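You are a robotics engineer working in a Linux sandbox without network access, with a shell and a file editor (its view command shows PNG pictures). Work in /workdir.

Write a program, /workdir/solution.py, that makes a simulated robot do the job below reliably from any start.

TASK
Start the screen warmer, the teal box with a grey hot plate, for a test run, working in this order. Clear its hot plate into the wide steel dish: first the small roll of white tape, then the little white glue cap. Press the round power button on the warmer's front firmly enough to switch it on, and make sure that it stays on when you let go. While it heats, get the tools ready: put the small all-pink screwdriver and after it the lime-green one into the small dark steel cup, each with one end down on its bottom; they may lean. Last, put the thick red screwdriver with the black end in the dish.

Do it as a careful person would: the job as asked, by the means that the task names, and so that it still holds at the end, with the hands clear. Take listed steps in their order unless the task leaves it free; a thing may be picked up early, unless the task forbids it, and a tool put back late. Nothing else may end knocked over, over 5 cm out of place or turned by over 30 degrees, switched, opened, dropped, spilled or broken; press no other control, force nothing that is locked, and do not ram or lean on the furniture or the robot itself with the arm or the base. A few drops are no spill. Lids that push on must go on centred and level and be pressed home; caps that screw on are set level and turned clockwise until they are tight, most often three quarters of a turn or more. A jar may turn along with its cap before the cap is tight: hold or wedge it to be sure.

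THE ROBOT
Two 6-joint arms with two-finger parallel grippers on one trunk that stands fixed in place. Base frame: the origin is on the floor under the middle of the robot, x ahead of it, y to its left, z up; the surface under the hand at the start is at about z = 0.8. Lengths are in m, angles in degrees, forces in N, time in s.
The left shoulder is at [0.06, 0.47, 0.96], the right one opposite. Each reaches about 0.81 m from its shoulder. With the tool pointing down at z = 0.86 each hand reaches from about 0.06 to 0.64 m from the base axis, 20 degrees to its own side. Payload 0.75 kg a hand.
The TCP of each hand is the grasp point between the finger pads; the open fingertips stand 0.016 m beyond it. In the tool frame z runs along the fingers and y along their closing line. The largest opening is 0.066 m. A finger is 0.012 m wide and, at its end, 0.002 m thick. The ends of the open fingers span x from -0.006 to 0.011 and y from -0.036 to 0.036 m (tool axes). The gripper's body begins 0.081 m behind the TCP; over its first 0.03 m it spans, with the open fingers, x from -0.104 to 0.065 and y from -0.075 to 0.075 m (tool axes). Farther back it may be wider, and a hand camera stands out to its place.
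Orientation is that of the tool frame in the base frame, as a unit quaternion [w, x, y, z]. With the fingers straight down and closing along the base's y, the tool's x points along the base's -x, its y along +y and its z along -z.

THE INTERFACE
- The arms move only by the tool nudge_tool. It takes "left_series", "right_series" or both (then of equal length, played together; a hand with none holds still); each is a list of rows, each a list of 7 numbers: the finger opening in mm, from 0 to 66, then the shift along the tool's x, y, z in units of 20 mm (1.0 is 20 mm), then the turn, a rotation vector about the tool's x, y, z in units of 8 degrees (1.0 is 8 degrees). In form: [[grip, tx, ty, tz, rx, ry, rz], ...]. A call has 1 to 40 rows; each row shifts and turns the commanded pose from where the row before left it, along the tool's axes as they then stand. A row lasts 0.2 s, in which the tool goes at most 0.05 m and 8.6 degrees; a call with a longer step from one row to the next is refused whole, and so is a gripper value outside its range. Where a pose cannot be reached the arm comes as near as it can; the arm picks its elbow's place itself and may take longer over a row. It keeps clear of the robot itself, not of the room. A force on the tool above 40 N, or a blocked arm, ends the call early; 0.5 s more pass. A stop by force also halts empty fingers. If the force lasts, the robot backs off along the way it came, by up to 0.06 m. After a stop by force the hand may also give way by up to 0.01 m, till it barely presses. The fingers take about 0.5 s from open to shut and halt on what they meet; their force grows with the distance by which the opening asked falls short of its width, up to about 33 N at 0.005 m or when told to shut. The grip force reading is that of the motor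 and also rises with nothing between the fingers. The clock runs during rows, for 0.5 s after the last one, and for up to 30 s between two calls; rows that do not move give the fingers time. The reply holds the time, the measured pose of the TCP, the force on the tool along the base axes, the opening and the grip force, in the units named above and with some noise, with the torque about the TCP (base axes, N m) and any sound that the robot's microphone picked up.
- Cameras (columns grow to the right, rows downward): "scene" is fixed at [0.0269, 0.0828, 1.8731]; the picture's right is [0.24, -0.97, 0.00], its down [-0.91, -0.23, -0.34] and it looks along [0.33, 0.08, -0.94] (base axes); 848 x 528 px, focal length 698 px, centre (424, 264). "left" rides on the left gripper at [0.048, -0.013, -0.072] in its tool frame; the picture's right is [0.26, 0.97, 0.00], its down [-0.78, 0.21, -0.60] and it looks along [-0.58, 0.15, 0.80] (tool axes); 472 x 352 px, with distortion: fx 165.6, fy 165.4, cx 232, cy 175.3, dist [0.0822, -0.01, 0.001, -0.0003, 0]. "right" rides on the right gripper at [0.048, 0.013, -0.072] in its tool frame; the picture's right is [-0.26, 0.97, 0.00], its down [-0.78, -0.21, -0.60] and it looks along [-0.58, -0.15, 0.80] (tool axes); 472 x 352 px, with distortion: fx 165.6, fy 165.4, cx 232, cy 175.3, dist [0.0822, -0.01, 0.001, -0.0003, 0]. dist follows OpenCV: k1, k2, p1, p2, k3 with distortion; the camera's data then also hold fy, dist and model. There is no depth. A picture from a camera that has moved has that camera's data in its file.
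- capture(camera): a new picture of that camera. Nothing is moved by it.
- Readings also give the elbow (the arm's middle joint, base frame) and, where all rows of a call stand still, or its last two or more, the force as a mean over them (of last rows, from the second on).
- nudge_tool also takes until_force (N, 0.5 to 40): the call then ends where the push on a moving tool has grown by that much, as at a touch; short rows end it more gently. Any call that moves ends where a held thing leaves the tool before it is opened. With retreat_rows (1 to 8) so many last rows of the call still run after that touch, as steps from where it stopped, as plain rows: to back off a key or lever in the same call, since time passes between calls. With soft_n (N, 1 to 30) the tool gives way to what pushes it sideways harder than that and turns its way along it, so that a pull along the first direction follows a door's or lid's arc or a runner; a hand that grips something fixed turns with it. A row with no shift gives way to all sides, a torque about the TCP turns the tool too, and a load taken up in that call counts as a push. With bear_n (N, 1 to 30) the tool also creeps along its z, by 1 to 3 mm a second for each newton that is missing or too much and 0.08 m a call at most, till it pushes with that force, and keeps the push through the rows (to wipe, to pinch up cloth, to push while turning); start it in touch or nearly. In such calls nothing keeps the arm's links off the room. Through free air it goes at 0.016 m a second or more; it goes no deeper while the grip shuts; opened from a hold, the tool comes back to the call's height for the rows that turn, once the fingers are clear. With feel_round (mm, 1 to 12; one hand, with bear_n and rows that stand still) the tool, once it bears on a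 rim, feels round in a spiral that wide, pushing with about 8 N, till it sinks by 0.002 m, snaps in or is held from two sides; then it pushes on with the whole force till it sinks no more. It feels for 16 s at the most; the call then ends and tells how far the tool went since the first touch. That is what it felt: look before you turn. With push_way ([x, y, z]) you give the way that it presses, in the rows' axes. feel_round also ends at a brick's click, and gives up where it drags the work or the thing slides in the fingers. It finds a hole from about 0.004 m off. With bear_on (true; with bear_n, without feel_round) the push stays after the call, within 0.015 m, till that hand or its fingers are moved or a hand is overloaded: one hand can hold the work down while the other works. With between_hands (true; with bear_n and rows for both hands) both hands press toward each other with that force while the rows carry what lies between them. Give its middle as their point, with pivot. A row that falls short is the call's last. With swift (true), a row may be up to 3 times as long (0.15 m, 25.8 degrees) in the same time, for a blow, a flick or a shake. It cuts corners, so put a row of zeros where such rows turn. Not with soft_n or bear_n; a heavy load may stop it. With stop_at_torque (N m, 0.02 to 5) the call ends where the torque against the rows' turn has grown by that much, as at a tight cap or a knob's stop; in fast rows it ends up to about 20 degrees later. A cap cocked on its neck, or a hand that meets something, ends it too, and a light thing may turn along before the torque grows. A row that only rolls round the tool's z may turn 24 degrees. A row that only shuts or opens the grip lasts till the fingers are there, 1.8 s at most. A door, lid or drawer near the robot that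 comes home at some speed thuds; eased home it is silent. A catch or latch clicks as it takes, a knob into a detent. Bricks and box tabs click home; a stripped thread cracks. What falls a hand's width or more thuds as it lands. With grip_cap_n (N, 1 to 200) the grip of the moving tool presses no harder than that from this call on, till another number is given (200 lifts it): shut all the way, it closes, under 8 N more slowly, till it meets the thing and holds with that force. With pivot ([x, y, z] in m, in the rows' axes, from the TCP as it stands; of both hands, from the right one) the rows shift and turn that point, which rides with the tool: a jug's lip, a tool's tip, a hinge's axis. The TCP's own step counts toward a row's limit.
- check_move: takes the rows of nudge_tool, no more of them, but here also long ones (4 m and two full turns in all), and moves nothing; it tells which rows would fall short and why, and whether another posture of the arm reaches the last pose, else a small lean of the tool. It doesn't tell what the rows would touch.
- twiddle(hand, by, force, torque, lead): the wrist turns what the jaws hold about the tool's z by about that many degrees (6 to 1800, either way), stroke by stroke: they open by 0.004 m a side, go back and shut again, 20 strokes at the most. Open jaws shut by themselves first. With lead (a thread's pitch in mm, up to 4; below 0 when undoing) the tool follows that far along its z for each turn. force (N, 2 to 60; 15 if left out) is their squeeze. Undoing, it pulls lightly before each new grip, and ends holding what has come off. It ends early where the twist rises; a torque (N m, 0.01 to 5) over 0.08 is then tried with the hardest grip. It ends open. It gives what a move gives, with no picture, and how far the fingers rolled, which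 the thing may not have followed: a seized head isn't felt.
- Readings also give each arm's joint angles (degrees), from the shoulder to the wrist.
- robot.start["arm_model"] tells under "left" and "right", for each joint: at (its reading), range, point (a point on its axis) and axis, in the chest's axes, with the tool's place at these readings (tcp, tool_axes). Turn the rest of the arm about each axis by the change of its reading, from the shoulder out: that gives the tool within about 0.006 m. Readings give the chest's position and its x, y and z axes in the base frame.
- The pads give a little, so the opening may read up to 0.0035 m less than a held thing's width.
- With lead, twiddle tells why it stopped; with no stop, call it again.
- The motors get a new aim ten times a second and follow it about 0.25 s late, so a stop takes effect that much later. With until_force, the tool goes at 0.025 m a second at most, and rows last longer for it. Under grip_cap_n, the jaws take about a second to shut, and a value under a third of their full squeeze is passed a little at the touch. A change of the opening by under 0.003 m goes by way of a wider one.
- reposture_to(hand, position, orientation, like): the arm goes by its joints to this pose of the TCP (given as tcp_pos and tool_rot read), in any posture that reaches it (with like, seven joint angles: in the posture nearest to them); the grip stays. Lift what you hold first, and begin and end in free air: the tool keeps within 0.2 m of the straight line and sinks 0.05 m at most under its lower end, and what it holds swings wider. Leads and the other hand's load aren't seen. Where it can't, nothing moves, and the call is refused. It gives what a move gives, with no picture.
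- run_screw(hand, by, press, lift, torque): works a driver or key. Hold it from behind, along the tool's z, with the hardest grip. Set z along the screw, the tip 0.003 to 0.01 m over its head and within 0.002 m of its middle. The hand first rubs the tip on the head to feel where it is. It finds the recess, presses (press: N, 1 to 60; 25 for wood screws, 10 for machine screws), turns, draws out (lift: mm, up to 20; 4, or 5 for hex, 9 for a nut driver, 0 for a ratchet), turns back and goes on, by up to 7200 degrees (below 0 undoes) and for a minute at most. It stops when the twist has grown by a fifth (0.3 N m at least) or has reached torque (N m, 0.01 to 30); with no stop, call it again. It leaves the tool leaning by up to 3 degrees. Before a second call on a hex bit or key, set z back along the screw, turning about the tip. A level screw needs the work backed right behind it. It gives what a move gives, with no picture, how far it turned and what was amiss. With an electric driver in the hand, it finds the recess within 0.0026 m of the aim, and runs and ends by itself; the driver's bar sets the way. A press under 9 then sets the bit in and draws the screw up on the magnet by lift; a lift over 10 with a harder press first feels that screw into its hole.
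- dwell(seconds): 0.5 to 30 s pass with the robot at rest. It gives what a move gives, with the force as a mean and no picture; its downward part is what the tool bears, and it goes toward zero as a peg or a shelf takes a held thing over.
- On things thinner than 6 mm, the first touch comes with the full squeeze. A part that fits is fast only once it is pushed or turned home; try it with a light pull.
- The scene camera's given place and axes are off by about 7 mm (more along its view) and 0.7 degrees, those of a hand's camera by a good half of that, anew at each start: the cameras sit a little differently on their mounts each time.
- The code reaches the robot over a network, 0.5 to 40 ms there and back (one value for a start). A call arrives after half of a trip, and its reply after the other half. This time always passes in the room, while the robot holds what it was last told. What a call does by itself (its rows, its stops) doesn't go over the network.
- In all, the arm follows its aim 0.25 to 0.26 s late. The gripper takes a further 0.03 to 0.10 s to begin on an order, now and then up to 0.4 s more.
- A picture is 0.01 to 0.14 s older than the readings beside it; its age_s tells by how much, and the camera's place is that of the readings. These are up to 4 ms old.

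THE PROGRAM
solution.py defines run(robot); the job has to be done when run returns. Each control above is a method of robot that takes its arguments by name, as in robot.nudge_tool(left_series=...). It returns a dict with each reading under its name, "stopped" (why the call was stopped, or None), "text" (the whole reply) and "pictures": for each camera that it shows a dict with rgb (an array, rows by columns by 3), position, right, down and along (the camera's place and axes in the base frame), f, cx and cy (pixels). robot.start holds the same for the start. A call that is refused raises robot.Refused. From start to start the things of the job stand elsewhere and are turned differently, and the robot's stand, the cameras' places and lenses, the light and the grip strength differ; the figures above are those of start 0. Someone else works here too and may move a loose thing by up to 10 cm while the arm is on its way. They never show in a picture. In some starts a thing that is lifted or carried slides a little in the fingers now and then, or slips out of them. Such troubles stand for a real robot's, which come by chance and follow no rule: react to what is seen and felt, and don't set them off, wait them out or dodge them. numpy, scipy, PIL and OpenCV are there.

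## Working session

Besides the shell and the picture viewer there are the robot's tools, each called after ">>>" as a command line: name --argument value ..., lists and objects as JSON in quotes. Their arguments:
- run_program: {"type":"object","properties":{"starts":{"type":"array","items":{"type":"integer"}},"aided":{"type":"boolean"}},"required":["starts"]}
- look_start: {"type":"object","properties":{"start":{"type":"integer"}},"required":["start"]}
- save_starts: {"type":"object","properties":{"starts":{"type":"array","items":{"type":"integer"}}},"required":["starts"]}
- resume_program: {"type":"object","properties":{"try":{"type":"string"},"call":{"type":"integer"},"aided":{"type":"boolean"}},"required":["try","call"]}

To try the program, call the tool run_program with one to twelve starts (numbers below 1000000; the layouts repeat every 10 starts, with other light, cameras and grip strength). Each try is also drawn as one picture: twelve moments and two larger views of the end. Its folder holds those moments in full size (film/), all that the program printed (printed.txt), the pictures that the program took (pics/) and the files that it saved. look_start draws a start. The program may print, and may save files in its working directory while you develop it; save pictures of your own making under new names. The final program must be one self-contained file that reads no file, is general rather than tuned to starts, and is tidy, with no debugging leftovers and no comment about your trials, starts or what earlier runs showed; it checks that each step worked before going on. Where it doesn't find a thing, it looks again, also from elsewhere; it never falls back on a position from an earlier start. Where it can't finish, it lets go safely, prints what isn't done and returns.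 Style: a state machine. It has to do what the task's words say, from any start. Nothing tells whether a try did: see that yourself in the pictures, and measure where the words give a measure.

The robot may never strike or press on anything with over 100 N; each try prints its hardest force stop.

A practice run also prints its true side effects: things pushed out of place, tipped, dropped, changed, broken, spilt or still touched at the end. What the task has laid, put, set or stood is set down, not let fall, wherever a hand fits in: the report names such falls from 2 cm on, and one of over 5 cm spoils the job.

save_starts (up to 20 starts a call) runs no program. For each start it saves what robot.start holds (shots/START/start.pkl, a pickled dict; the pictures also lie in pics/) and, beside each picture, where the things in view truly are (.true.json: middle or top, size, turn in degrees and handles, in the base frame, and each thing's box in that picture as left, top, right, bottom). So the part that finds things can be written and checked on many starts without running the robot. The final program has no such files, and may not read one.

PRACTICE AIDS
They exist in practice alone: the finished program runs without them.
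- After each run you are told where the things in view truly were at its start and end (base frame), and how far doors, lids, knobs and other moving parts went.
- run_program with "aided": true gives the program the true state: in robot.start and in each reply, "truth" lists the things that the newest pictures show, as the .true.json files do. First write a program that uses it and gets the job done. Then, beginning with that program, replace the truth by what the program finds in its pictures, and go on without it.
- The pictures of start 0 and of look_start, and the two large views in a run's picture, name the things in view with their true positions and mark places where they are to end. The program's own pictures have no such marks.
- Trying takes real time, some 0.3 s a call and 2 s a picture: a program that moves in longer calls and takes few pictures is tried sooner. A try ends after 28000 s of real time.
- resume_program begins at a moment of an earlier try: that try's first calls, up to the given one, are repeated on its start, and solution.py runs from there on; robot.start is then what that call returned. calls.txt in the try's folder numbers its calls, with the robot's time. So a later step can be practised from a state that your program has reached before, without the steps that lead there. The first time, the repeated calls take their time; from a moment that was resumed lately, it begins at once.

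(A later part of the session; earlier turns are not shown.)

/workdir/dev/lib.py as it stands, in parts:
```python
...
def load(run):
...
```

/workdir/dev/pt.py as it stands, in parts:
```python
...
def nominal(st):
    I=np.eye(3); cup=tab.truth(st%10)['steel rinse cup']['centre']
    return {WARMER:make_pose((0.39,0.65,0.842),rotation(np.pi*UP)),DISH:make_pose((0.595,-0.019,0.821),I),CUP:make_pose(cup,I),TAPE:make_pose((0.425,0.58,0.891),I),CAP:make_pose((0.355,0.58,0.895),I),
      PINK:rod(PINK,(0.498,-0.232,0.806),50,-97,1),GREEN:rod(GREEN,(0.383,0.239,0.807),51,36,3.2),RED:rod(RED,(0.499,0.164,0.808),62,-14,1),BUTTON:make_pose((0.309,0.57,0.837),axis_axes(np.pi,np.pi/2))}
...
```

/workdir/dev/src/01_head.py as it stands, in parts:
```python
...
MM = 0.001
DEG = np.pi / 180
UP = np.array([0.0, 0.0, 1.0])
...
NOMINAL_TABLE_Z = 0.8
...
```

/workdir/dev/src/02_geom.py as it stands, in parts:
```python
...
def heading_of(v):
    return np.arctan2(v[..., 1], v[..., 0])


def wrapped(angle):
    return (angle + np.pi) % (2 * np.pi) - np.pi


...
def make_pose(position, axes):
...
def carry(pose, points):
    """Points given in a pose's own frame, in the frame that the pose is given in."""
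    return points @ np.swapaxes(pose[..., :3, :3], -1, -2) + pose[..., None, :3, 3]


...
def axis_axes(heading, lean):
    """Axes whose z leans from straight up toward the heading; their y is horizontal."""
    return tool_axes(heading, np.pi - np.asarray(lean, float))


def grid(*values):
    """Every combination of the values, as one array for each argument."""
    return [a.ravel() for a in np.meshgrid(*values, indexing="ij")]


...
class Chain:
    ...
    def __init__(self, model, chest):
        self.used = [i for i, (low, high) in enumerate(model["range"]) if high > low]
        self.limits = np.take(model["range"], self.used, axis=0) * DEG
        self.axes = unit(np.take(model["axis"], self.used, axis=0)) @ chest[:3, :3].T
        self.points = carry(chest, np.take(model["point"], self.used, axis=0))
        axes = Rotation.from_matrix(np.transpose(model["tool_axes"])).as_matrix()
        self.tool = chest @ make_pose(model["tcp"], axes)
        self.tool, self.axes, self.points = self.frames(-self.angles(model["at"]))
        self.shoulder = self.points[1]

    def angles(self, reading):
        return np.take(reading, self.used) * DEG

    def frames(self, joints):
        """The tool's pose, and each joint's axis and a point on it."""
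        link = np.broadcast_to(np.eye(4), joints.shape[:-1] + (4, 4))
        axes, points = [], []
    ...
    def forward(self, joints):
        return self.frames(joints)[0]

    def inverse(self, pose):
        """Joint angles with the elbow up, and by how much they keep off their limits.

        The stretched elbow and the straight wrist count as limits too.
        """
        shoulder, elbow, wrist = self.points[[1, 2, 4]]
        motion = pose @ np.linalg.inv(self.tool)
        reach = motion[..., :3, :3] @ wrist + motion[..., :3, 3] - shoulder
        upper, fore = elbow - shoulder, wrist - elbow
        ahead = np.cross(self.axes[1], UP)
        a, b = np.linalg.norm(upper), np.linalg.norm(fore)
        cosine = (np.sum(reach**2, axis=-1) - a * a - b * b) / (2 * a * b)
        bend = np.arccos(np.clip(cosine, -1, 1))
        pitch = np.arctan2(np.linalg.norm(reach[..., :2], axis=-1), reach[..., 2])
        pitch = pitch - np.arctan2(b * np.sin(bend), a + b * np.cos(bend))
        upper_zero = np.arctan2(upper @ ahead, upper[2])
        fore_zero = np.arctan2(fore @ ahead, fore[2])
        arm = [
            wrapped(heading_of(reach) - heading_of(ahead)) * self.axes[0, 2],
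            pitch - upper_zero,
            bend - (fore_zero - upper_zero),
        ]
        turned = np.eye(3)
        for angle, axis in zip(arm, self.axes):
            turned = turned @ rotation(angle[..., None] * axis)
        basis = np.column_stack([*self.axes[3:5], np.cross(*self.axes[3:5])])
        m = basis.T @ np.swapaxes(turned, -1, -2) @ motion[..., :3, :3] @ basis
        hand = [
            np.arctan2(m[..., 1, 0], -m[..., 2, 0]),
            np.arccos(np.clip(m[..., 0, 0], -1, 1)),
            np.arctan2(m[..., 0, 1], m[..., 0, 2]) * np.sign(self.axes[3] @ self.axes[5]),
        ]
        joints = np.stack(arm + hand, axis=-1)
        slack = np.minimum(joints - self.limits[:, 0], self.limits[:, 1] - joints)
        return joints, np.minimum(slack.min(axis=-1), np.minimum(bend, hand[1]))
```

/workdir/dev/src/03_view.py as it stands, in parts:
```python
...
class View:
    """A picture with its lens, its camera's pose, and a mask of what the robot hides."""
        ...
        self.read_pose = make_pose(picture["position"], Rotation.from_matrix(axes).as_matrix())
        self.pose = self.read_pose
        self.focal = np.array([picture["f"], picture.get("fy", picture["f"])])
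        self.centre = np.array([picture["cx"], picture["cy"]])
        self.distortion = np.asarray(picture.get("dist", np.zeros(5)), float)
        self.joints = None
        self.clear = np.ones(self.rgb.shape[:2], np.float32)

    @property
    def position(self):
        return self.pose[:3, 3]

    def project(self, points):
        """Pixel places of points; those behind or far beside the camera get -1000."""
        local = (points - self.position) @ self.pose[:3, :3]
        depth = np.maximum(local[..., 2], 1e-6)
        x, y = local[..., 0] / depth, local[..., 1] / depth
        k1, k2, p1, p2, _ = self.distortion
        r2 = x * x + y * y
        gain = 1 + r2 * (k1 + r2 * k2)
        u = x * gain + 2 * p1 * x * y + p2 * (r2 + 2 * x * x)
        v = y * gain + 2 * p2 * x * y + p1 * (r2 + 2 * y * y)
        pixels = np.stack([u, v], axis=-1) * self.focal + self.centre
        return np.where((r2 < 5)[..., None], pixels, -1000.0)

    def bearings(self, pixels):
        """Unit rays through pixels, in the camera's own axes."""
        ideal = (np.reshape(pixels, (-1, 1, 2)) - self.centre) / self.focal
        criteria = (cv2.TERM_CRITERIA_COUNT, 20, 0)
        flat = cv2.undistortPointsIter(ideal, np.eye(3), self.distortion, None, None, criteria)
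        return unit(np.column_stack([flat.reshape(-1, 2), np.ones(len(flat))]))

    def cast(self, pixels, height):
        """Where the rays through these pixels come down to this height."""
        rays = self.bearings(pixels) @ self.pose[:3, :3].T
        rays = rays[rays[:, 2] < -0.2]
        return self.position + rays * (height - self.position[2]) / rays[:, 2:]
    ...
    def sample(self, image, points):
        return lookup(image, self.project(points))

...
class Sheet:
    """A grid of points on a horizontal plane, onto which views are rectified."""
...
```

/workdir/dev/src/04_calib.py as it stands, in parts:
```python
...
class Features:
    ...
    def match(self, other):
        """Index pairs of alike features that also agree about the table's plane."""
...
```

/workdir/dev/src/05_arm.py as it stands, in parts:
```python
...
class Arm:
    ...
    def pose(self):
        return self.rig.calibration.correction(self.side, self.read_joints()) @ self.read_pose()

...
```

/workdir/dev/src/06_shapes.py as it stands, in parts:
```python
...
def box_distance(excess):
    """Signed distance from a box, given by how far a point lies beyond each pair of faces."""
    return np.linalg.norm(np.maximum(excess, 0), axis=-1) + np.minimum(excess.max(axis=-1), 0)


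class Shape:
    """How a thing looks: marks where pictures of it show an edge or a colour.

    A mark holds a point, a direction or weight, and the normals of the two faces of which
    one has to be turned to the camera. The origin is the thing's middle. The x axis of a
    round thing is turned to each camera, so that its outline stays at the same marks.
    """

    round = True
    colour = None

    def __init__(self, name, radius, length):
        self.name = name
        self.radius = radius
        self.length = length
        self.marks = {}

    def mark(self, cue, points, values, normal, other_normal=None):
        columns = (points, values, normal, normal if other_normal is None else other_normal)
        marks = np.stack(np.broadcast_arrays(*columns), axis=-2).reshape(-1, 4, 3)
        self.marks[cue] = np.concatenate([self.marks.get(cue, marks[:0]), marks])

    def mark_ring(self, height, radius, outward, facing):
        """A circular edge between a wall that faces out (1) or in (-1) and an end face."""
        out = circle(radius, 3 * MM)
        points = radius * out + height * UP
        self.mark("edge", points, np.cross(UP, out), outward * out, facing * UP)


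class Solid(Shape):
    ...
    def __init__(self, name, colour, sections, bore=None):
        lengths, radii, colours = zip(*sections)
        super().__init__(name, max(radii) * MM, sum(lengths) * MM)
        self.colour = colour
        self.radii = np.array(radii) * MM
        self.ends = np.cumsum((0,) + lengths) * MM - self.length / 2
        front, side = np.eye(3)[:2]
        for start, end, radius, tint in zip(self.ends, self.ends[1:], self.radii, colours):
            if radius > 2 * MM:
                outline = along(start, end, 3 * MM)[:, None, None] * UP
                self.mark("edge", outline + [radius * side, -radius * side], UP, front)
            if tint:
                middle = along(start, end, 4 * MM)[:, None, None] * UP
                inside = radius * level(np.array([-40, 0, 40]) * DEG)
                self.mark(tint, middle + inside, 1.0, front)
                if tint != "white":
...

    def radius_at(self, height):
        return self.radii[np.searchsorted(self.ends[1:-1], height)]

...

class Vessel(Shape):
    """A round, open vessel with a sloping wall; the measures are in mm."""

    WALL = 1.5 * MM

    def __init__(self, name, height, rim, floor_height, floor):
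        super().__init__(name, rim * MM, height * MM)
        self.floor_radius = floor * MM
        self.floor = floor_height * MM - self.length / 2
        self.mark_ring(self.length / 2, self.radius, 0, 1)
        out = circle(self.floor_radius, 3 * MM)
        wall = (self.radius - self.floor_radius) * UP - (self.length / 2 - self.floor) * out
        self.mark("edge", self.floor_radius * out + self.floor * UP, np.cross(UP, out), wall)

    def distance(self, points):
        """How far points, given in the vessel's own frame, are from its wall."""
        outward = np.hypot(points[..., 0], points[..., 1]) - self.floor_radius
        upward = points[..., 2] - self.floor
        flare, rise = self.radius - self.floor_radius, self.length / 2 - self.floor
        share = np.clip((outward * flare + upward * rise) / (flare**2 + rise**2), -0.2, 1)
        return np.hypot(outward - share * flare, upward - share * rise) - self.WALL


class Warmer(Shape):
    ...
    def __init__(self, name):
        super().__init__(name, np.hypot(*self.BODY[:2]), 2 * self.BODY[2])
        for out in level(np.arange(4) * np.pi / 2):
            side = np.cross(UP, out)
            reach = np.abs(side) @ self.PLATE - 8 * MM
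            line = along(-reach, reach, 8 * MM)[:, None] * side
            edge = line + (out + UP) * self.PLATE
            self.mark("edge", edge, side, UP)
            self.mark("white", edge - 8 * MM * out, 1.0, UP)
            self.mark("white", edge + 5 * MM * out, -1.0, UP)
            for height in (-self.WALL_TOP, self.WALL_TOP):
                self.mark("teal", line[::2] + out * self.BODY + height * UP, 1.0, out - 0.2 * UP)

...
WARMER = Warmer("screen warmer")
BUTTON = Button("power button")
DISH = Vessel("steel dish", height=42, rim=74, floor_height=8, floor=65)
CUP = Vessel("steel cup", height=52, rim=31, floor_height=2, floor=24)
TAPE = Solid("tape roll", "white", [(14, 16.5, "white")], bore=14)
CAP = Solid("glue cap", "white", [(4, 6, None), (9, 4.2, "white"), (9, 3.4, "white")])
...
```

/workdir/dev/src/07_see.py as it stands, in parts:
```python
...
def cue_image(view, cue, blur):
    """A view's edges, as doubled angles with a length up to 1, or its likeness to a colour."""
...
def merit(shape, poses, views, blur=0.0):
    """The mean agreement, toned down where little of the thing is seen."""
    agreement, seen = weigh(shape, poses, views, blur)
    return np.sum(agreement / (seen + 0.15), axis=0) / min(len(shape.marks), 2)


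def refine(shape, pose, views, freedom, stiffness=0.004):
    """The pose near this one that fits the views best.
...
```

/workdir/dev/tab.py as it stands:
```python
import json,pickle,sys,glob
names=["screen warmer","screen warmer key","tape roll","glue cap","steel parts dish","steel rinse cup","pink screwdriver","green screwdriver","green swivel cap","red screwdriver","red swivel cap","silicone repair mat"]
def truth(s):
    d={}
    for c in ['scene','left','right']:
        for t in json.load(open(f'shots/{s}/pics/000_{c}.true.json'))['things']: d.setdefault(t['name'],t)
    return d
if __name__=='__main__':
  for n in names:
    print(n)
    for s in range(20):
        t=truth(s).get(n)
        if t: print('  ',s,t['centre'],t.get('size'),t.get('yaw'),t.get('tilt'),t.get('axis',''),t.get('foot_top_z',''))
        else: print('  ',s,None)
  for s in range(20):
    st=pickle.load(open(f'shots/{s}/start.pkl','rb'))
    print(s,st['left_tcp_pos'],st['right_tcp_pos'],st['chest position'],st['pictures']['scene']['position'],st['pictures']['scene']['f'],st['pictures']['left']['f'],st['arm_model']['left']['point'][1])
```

```bash
cd /workdir; python3 - <<'E'
p='dev/src/06_shapes.py'; s=open(p).read()
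old=s[s.index('    def radius_at(self'):s.index('class Vessel')]
s=s.replace(old,'''    @property
    def slender(self):
        return self.length > 6 * self.radius

    def radius_at(self, height):
        return self.radii[np.searchsorted(self.ends[1:-1], height)]

    def depth_below(self, lean):
        """How far the lowest point lies under the middle when the axis leans so."""
        lean = np.asarray(lean)[..., None]
        ends = np.maximum(-self.ends[:-1] * np.cos(lean), -self.ends[1:] * np.cos(lean))
        return np.max(ends + self.radii * np.abs(np.sin(lean)), axis=-1)

    def distance(self, points):
        """How far points, given in the thing's own frame, are from it."""
        height = points[..., 2]
        across = np.hypot(points[..., 0], points[..., 1]) - self.radius_at(height)
        return box_distance(np.stack([across, np.abs(height) - self.length / 2], axis=-1))


''')
s=s.replace('''        front, side = np.eye(3)[:2]
        for start, end, radius, tint''','''        middles = (self.ends[:-1] + self.ends[1:]) / 2
        self.balance = np.average(middles, weights=self.radii**2 * lengths)
        front, side = np.eye(3)[:2]
        for start, end, radius, tint''')
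s=s.replace('''        self.marks = {}

''','''        self.marks = {}

    def depth_below(self, lean):
        return self.length / 2

''')
s=s.replace('''    round = True
    colour = None
''','''    round = True
    slender = False
    colour = None
''')
s=s.replace('''    @property
    def slender(self):
        return self.length > 6 * self.radius

''','').replace('''        self.colour = colour
''','''        self.colour = colour
        self.slender = self.length > 6 * self.radius
''')
open(p,'w').write(s)

p='dev/src/02_geom.py'; s=open(p).read()
s=s.replace('''def grid(*values):''','''def lean_of(pose):
    return np.arccos(np.clip(pose[..., 2, 2], -1, 1))


def grid(*values):''')
old=s[s.index('    def inverse(self, pose):'):]
new=old.replace('''        joints = np.stack(arm + hand, axis=-1)
        slack = np.minimum(joints - self.limits[:, 0], self.limits[:, 1] - joints)
        return joints, np.minimum(slack.min(axis=-1), np.minimum(bend, hand[1]))
''','''        joints = np.stack(arm + hand, axis=-1)
        slack = np.minimum(joints - self.limits[:, 0], self.limits[:, 1] - joints)
        return joints, slack.min(axis=-1) - np.maximum(cosine - 1, 0)
''').replace('''        """Joint angles with the elbow up, and by how much they keep off their limits.

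        The stretched elbow and the straight wrist count as limits too.
        """
''','''        """Joint angles with the elbow up, and by how much they keep off their limits."""
''')
new=new[:new.index('        shoulder, elbow, wrist')]+'''        motion = pose @ np.linalg.inv(self.tool)
        reach = motion[..., :3, :3] @ self.points[4] + motion[..., :3, 3] - self.shoulder
        a, b = self.link_lengths
        cosine = (np.sum(reach**2, axis=-1) - a * a - b * b) / (2 * a * b)
        bend = np.arccos(np.clip(cosine, -1, 1))
        pitch = np.arctan2(np.linalg.norm(reach[..., :2], axis=-1), reach[..., 2])
        arm = [
            wrapped(heading_of(reach) - heading_of(self.ahead)) * self.axes[0, 2],
            pitch - np.arctan2(b * np.sin(bend), a + b * np.cos(bend)) - self.link_pitches[0],
            bend + self.limits[2, 0],
        ]
'''+new[new.index('        turned = np.eye(3)'):]
s=s.replace(old,new)
s=s.replace('''        self.shoulder = self.points[1]
''','''        self.shoulder = self.points[1]
        self.ahead = np.cross(self.axes[1], UP)
        links = np.diff(self.points[[1, 2, 4]], axis=0)
        self.link_lengths = np.linalg.norm(links, axis=1)
        self.link_pitches = np.arctan2(links @ self.ahead, links[:, 2])
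        # The stretched elbow and the straight wrist count as limits too.
        self.limits[[2, 4], 0] = self.link_pitches[0] - self.link_pitches[1], 0
''')
open(p,'w').write(s)
E
cat >> dev/src/07_see.py <<'E'
def resting(shape, places, heading, lean):
    """Poses in which the shape's lower end is at these places and just touches down."""
    axes = axis_axes(heading, lean)
    middle = places + axes[..., 2] * np.sign(axes[..., 2:, 2].round(6)) * shape.length / 2
    middle[..., 2] = places[..., 2] + shape.depth_below(lean)
    return make_pose(middle, axes)


def showing_colour(shape, poses, views):
    """Tells for each pose whether some view has the shape's colour there."""
    if shape.colour is None:
        return np.ones(len(poses), bool)
    cue, probe = shape.colour, np.zeros(3)
    if shape is TAPE:
        probe[1] = 0.9 * shape.radius
    points = carry(poses, probe[None])[:, 0]
    return np.max([view.sample(cue_image(view, cue, 1), points) for view in views], axis=0) > 0.3


def best_match(shape, seeds, views, freedom, tries=4):
    """Refines the most promising seeds; gives the best pose and its merit."""
    seeds = seeds[showing_colour(shape, seeds, views)]
    if not len(seeds):
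        return None, 0.0
    merits = merit(shape, seeds, views, blur=max(2.5 * MM, shape.radius / 25))
    size = max(shape.length / 2, shape.radius)
    matches = []
    for _ in range(tries):
        seed = seeds[np.argmax(merits)]
        matches.append(refine(shape, seed, views, freedom))
        apart = np.linalg.norm(seeds[:, :3, 3] - seed[:3, 3], axis=1) / size
        turned = np.linalg.norm(seeds[:, :3, 2] - seed[:3, 2], axis=1)
        merits[apart + turned < 0.6] = -1
    return max(matches, key=lambda match: match[1])


class Bench:
    """Where the things were last seen, and what room they leave."""

    LOW, HIGH = np.array([0.15, -0.85]), np.array([0.85, 0.95])

    def __init__(self):
        self.table = NOMINAL_TABLE_Z
        self.poses = {}

    def middle(self, shape):
        return self.poses[shape][:3, 3]

    def local(self, shape, points):
        return (points - self.middle(shape)) @ self.poses[shape][:3, :3]

    def over(self, holder, points):
        """Tells which points are above the warmer or within a vessel's rim."""
        if holder not in self.poses:
            return np.zeros(points.shape[:-1], bool)
        flat = self.local(holder, points)[..., :2]
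        if holder is WARMER:
            return np.all(np.abs(flat) < WARMER.PLATE[:2], axis=-1)
        return np.linalg.norm(flat, axis=-1) < holder.radius

    def ground(self, points):
        """The height of what a thing would rest on at these places."""
        height = np.full(points.shape[:-1], self.table)
        for holder in (WARMER, DISH, CUP):
            if holder in self.poses:
                height[self.over(holder, points)] = self.middle(holder)[2] + holder.floor
        return height

    def distance(self, points, shapes):
        """For each set of points, its least distance from these shapes, up to 0.1 m."""
        nearest = np.full(points.shape[:-2], 0.1)
        for shape in shapes:
            size = np.hypot(shape.radius, shape.length / 2)
            offset = points - self.middle(shape)
            near = np.einsum("...i,...i", offset, offset) < (size + 0.05) ** 2
            distance = np.full(near.shape, 0.1)
            distance[near] = shape.distance(self.local(shape, points[near]))
            nearest = np.minimum(nearest, distance.min(axis=-1))
        return nearest

    def seeds(self, shape, centre=None, reach=0.0):
        """The ways in which the shape might rest near the centre, or anywhere."""
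        step = 10 * MM if shape is WARMER else 3 * MM if shape is CAP else 4.5 * MM
        low, high = self.LOW, self.HIGH
        if centre is not None:
            low, high = centre[:2] - reach, centre[:2] + reach
        places = Sheet(low, high, self.table, step).points.reshape(-1, 3)
        if isinstance(shape, Solid):
            places[:, 2] = self.ground(places)
        headings = np.arange(0, 360, 10 if shape.slender else 30) * DEG
        if shape is WARMER:
            return [resting(shape, places, h, 0.0) for h in np.arange(90, 270, 6) * DEG]
        upright = [] if shape.slender else [resting(shape, places, 0.0, 0.0)]
        lying = [resting(shape, places, h, 90 * DEG) for h in headings]
        return upright + lying if isinstance(shape, Solid) else upright


E
sed -i 's/        super().__init__(name, np.hypot(\*self.BODY\[:2\]), 2 \* self.BODY\[2\])/&\n        self.floor = self.BODY[2]/' dev/src/06_shapes.py
cat > /tmp/a.py <<'E'
exec(open('/workdir/dev/lib.py').read())
exec(open('/workdir/dev/pt.py').read())
import time
d,vs,rig=load('005')
c=rig.arms['left'].chain; print(c.limits/DEG)
q=np.array([0.3,0.2,1.5,0.4,1.0,-0.5]); print(c.inverse(c.forward(q)))
def sc(shape,poses,views):
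    if shape.colour is None: return np.ones(len(poses),bool)
    cue='white' if shape is WARMER else shape.colour
    pts=carry(poses,np.array([[0,0.9*shape.radius*(shape is TAPE),0.042*(shape is WARMER)]]))[:,0]
    return np.max([view.sample(cue_image(view, cue, 1), pts) for view in views], axis=0) > 0.3
showing_colour=sc
for s in range(20):
    st=pickle.load(open(f'shots/{s}/start.pkl','rb')); v=View('scene',st['pictures']['scene'])
    B=Bench(); out=[]; t=time.process_time()
    for sh,T in nominal(s).items():
        if sh in(BUTTON,TAPE,CAP): continue
        S=np.concatenate([x[sc(sh,x,[v])] for x in B.seeds(sh)])
        fr=np.diag([3*MM]*3+[3*DEG]*3)[[0,1,2] if sh in(DISH,CUP) else [0,1,2,5]]
        near=np.linalg.norm(S[:,:2,3]-T[:2,3],axis=1)<0.04
        a=best_match(sh,S[near],[v],fr,2); b=best_match(sh,S[~near&(np.linalg.norm(S[:,:2,3]-T[:2,3],axis=1)>0.06)],[v],fr,3)
        flip='' if not sh.slender or a[0] is None or a[0][:3,2]@T[:3,2]>0.9 else 'FLIP'
        out.append(f'{sh.name[:8]} {a[1]:.2f}{flip}/{b[1]:.2f}'+(f'({b[0][0,3]:.2f},{b[0][1,3]:.2f})' if b[1]>0.75*a[1] else ''))
    print(s,' | '.join(out),f'{time.process_time()-t:.0f}s')
E
python3 /tmp/a.py
```

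```text
[[-175.     175.   ]
 [-104.      70.   ]
 [  11.213  178.   ]
 [-175.     175.   ]
 [   0.     126.   ]
 [-175.     175.   ]]
(array([ 0.3001,  0.2   ,  1.5   ,  0.4   ,  1.    , -0.4999]), np.float64(0.9999973539264144))
0 screen w 0.33/0.30(0.42,0.61) | steel di 0.42/0.22 | steel cu 0.41/0.21 | pink scr 0.53/0.27 | lime-gre 0.53/0.17 | red scre 0.33/0.18 8s
1 screen w 0.71/0.34 | steel di 0.39/0.22 | steel cu 0.43/0.23 | pink scr 0.54/0.19 | lime-gre 0.53/0.22 | red scre 0.40/0.17 8s
2 screen w 0.72/0.26 | steel di 0.47/0.19 | steel cu 0.43/0.25 | pink scr 0.55/0.17 | lime-gre 0.55/0.27 | red scre 0.42/0.15 8s
3 screen w 0.61/0.32 | steel di 0.38/0.18 | steel cu 0.46/0.21 | pink scr 0.51/0.15 | lime-gre 0.50/0.16 | red scre 0.39/0.32(0.44,0.18) 6s
4 screen w 0.62/0.31 | steel di 0.46/0.17 | steel cu 0.49/0.26 | pink scr 0.55/0.32 | lime-gre 0.56/0.20 | red scre 0.40/0.15 7s
5 screen w 0.56/0.28 | steel di 0.35/0.21 | steel cu 0.41/0.23 | pink scr 0.53/0.30 | lime-gre 0.48/0.19 | red scre 0.43/0.33(0.44,0.17) 8s
6 screen w 0.68/0.30 | steel di 0.45/0.20 | steel cu 0.38/0.24 | pink scr 0.47/0.25 | lime-gre 0.47/0.27 | red scre 0.31/0.20 10s
7 screen w 0.72/0.33 | steel di 0.44/0.18 | steel cu 0.41/0.26 | pink scr 0.53/0.22 | lime-gre 0.54/0.24 | red scre 0.35/0.18 9s
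8 screen w 0.62/0.37 | steel di 0.39/0.17 | steel cu 0.46/0.23 | pink scr 0.44/0.23 | lime-gre 0.41/0.16 | red scre 0.33/0.26(0.44,0.18) 9s
9 screen w 0.61/0.39 | steel di 0.43/0.18 | steel cu 0.42/0.21 | pink scr 0.48/0.23 | lime-gre 0.48/0.14 | red scre 0.34/0.11 8s
10 screen w 0.28/0.37(0.81,0.61) | steel di 0.39/0.20 | steel cu 0.44/0.25 | pink scr 0.53/0.28 | lime-gre 0.54/0.26 | red scre 0.35/0.23 7s
11 screen w 0.67/0.39 | steel di 0.39/0.19 | steel cu 0.37/0.20 | pink scr 0.48/0.24 | lime-gre 0.47/0.07 | red scre 0.36/0.10 7s
12 screen w 0.56/0.29 | steel di 0.33/0.20 | steel cu 0.36/0.34(0.71,-0.21) | pink scr 0.47/0.21 | lime-gre 0.46/0.15 | red scre 0.29/0.10 8s
13 screen w 0.65/0.33 | steel di 0.44/0.15 | steel cu 0.44/0.20 | pink scr 0.49/0.21 | lime-gre 0.52/0.16 | red scre 0.38/0.27 8s
14 screen w 0.61/0.35 | steel di 0.40/0.19 | steel cu 0.51/0.22 | pink scr 0.54/0.19 | lime-gre 0.53/0.17 | red scre 0.44/0.19 7s
15 screen w 0.73/0.37 | steel di 0.46/0.18 | steel cu 0.38/0.26 | pink scr 0.49/0.30 | lime-gre 0.50/0.29 | red scre 0.35/0.25 10s
16 screen w 0.67/0.38 | steel di 0.43/0.18 | steel cu 0.44/0.24 | pink scr 0.46/0.22 | lime-gre 0.45/0.12 | red scre 0.32/0.11 8s
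17 screen w 0.74/0.33 | steel di 0.47/0.20 | steel cu 0.42/0.24 | pink scr 0.52/0.30 | lime-gre 0.52/0.28 | red scre 0.36/0.19 9sTraceback (most recent call last):
  File "/tmp/a.py", line 21, in <module>
    a=best_match(sh,S[near],[v],fr,2); b=best_match(sh,S[~near&(np.linalg.norm(S[:,:2,3]-T[:2,3],axis=1)>0.06)],[v],fr,3)
                                         ~~~~~~~~~~^^^^^^^^^^^^^^^^^^^^^^^^^^^^^^^^^^^^^^^^^^^^^^^^^^^^^^^^^^^^^^^^^^^^^^
  File "/workdir/dev/src/07_see.py", line 111, in best_match
    seeds = seeds[showing_colour(shape, seeds, views)]
                  ~~~~~~~~~~~~~~^^^^^^^^^^^^^^^^^^^^^
  File "/tmp/a.py", line 11, in sc
    return np.max([view.sample(cue_image(view, cue, 1), pts) for view in views], axis=0) > 0.3
                   ~~~~~~~~~~~^^^^^^^^^^^^^^^^^^^^^^^^^^^^^^
  File "/workdir/dev/src/03_view.py", line 78, in sample
    return lookup(image, self.project(points))
  File "/workdir/dev/src/03_view.py", line 23, in lookup
    values = cv2.remap(image, padded, None, cv2.INTER_LINEAR)
cv2.error: OpenCV(4.12.0) /io/opencv/modules/imgproc/src/imgwarp.cpp:1703: error: (-215:Assertion failed) !_map1.empty() in function 'remap'
```

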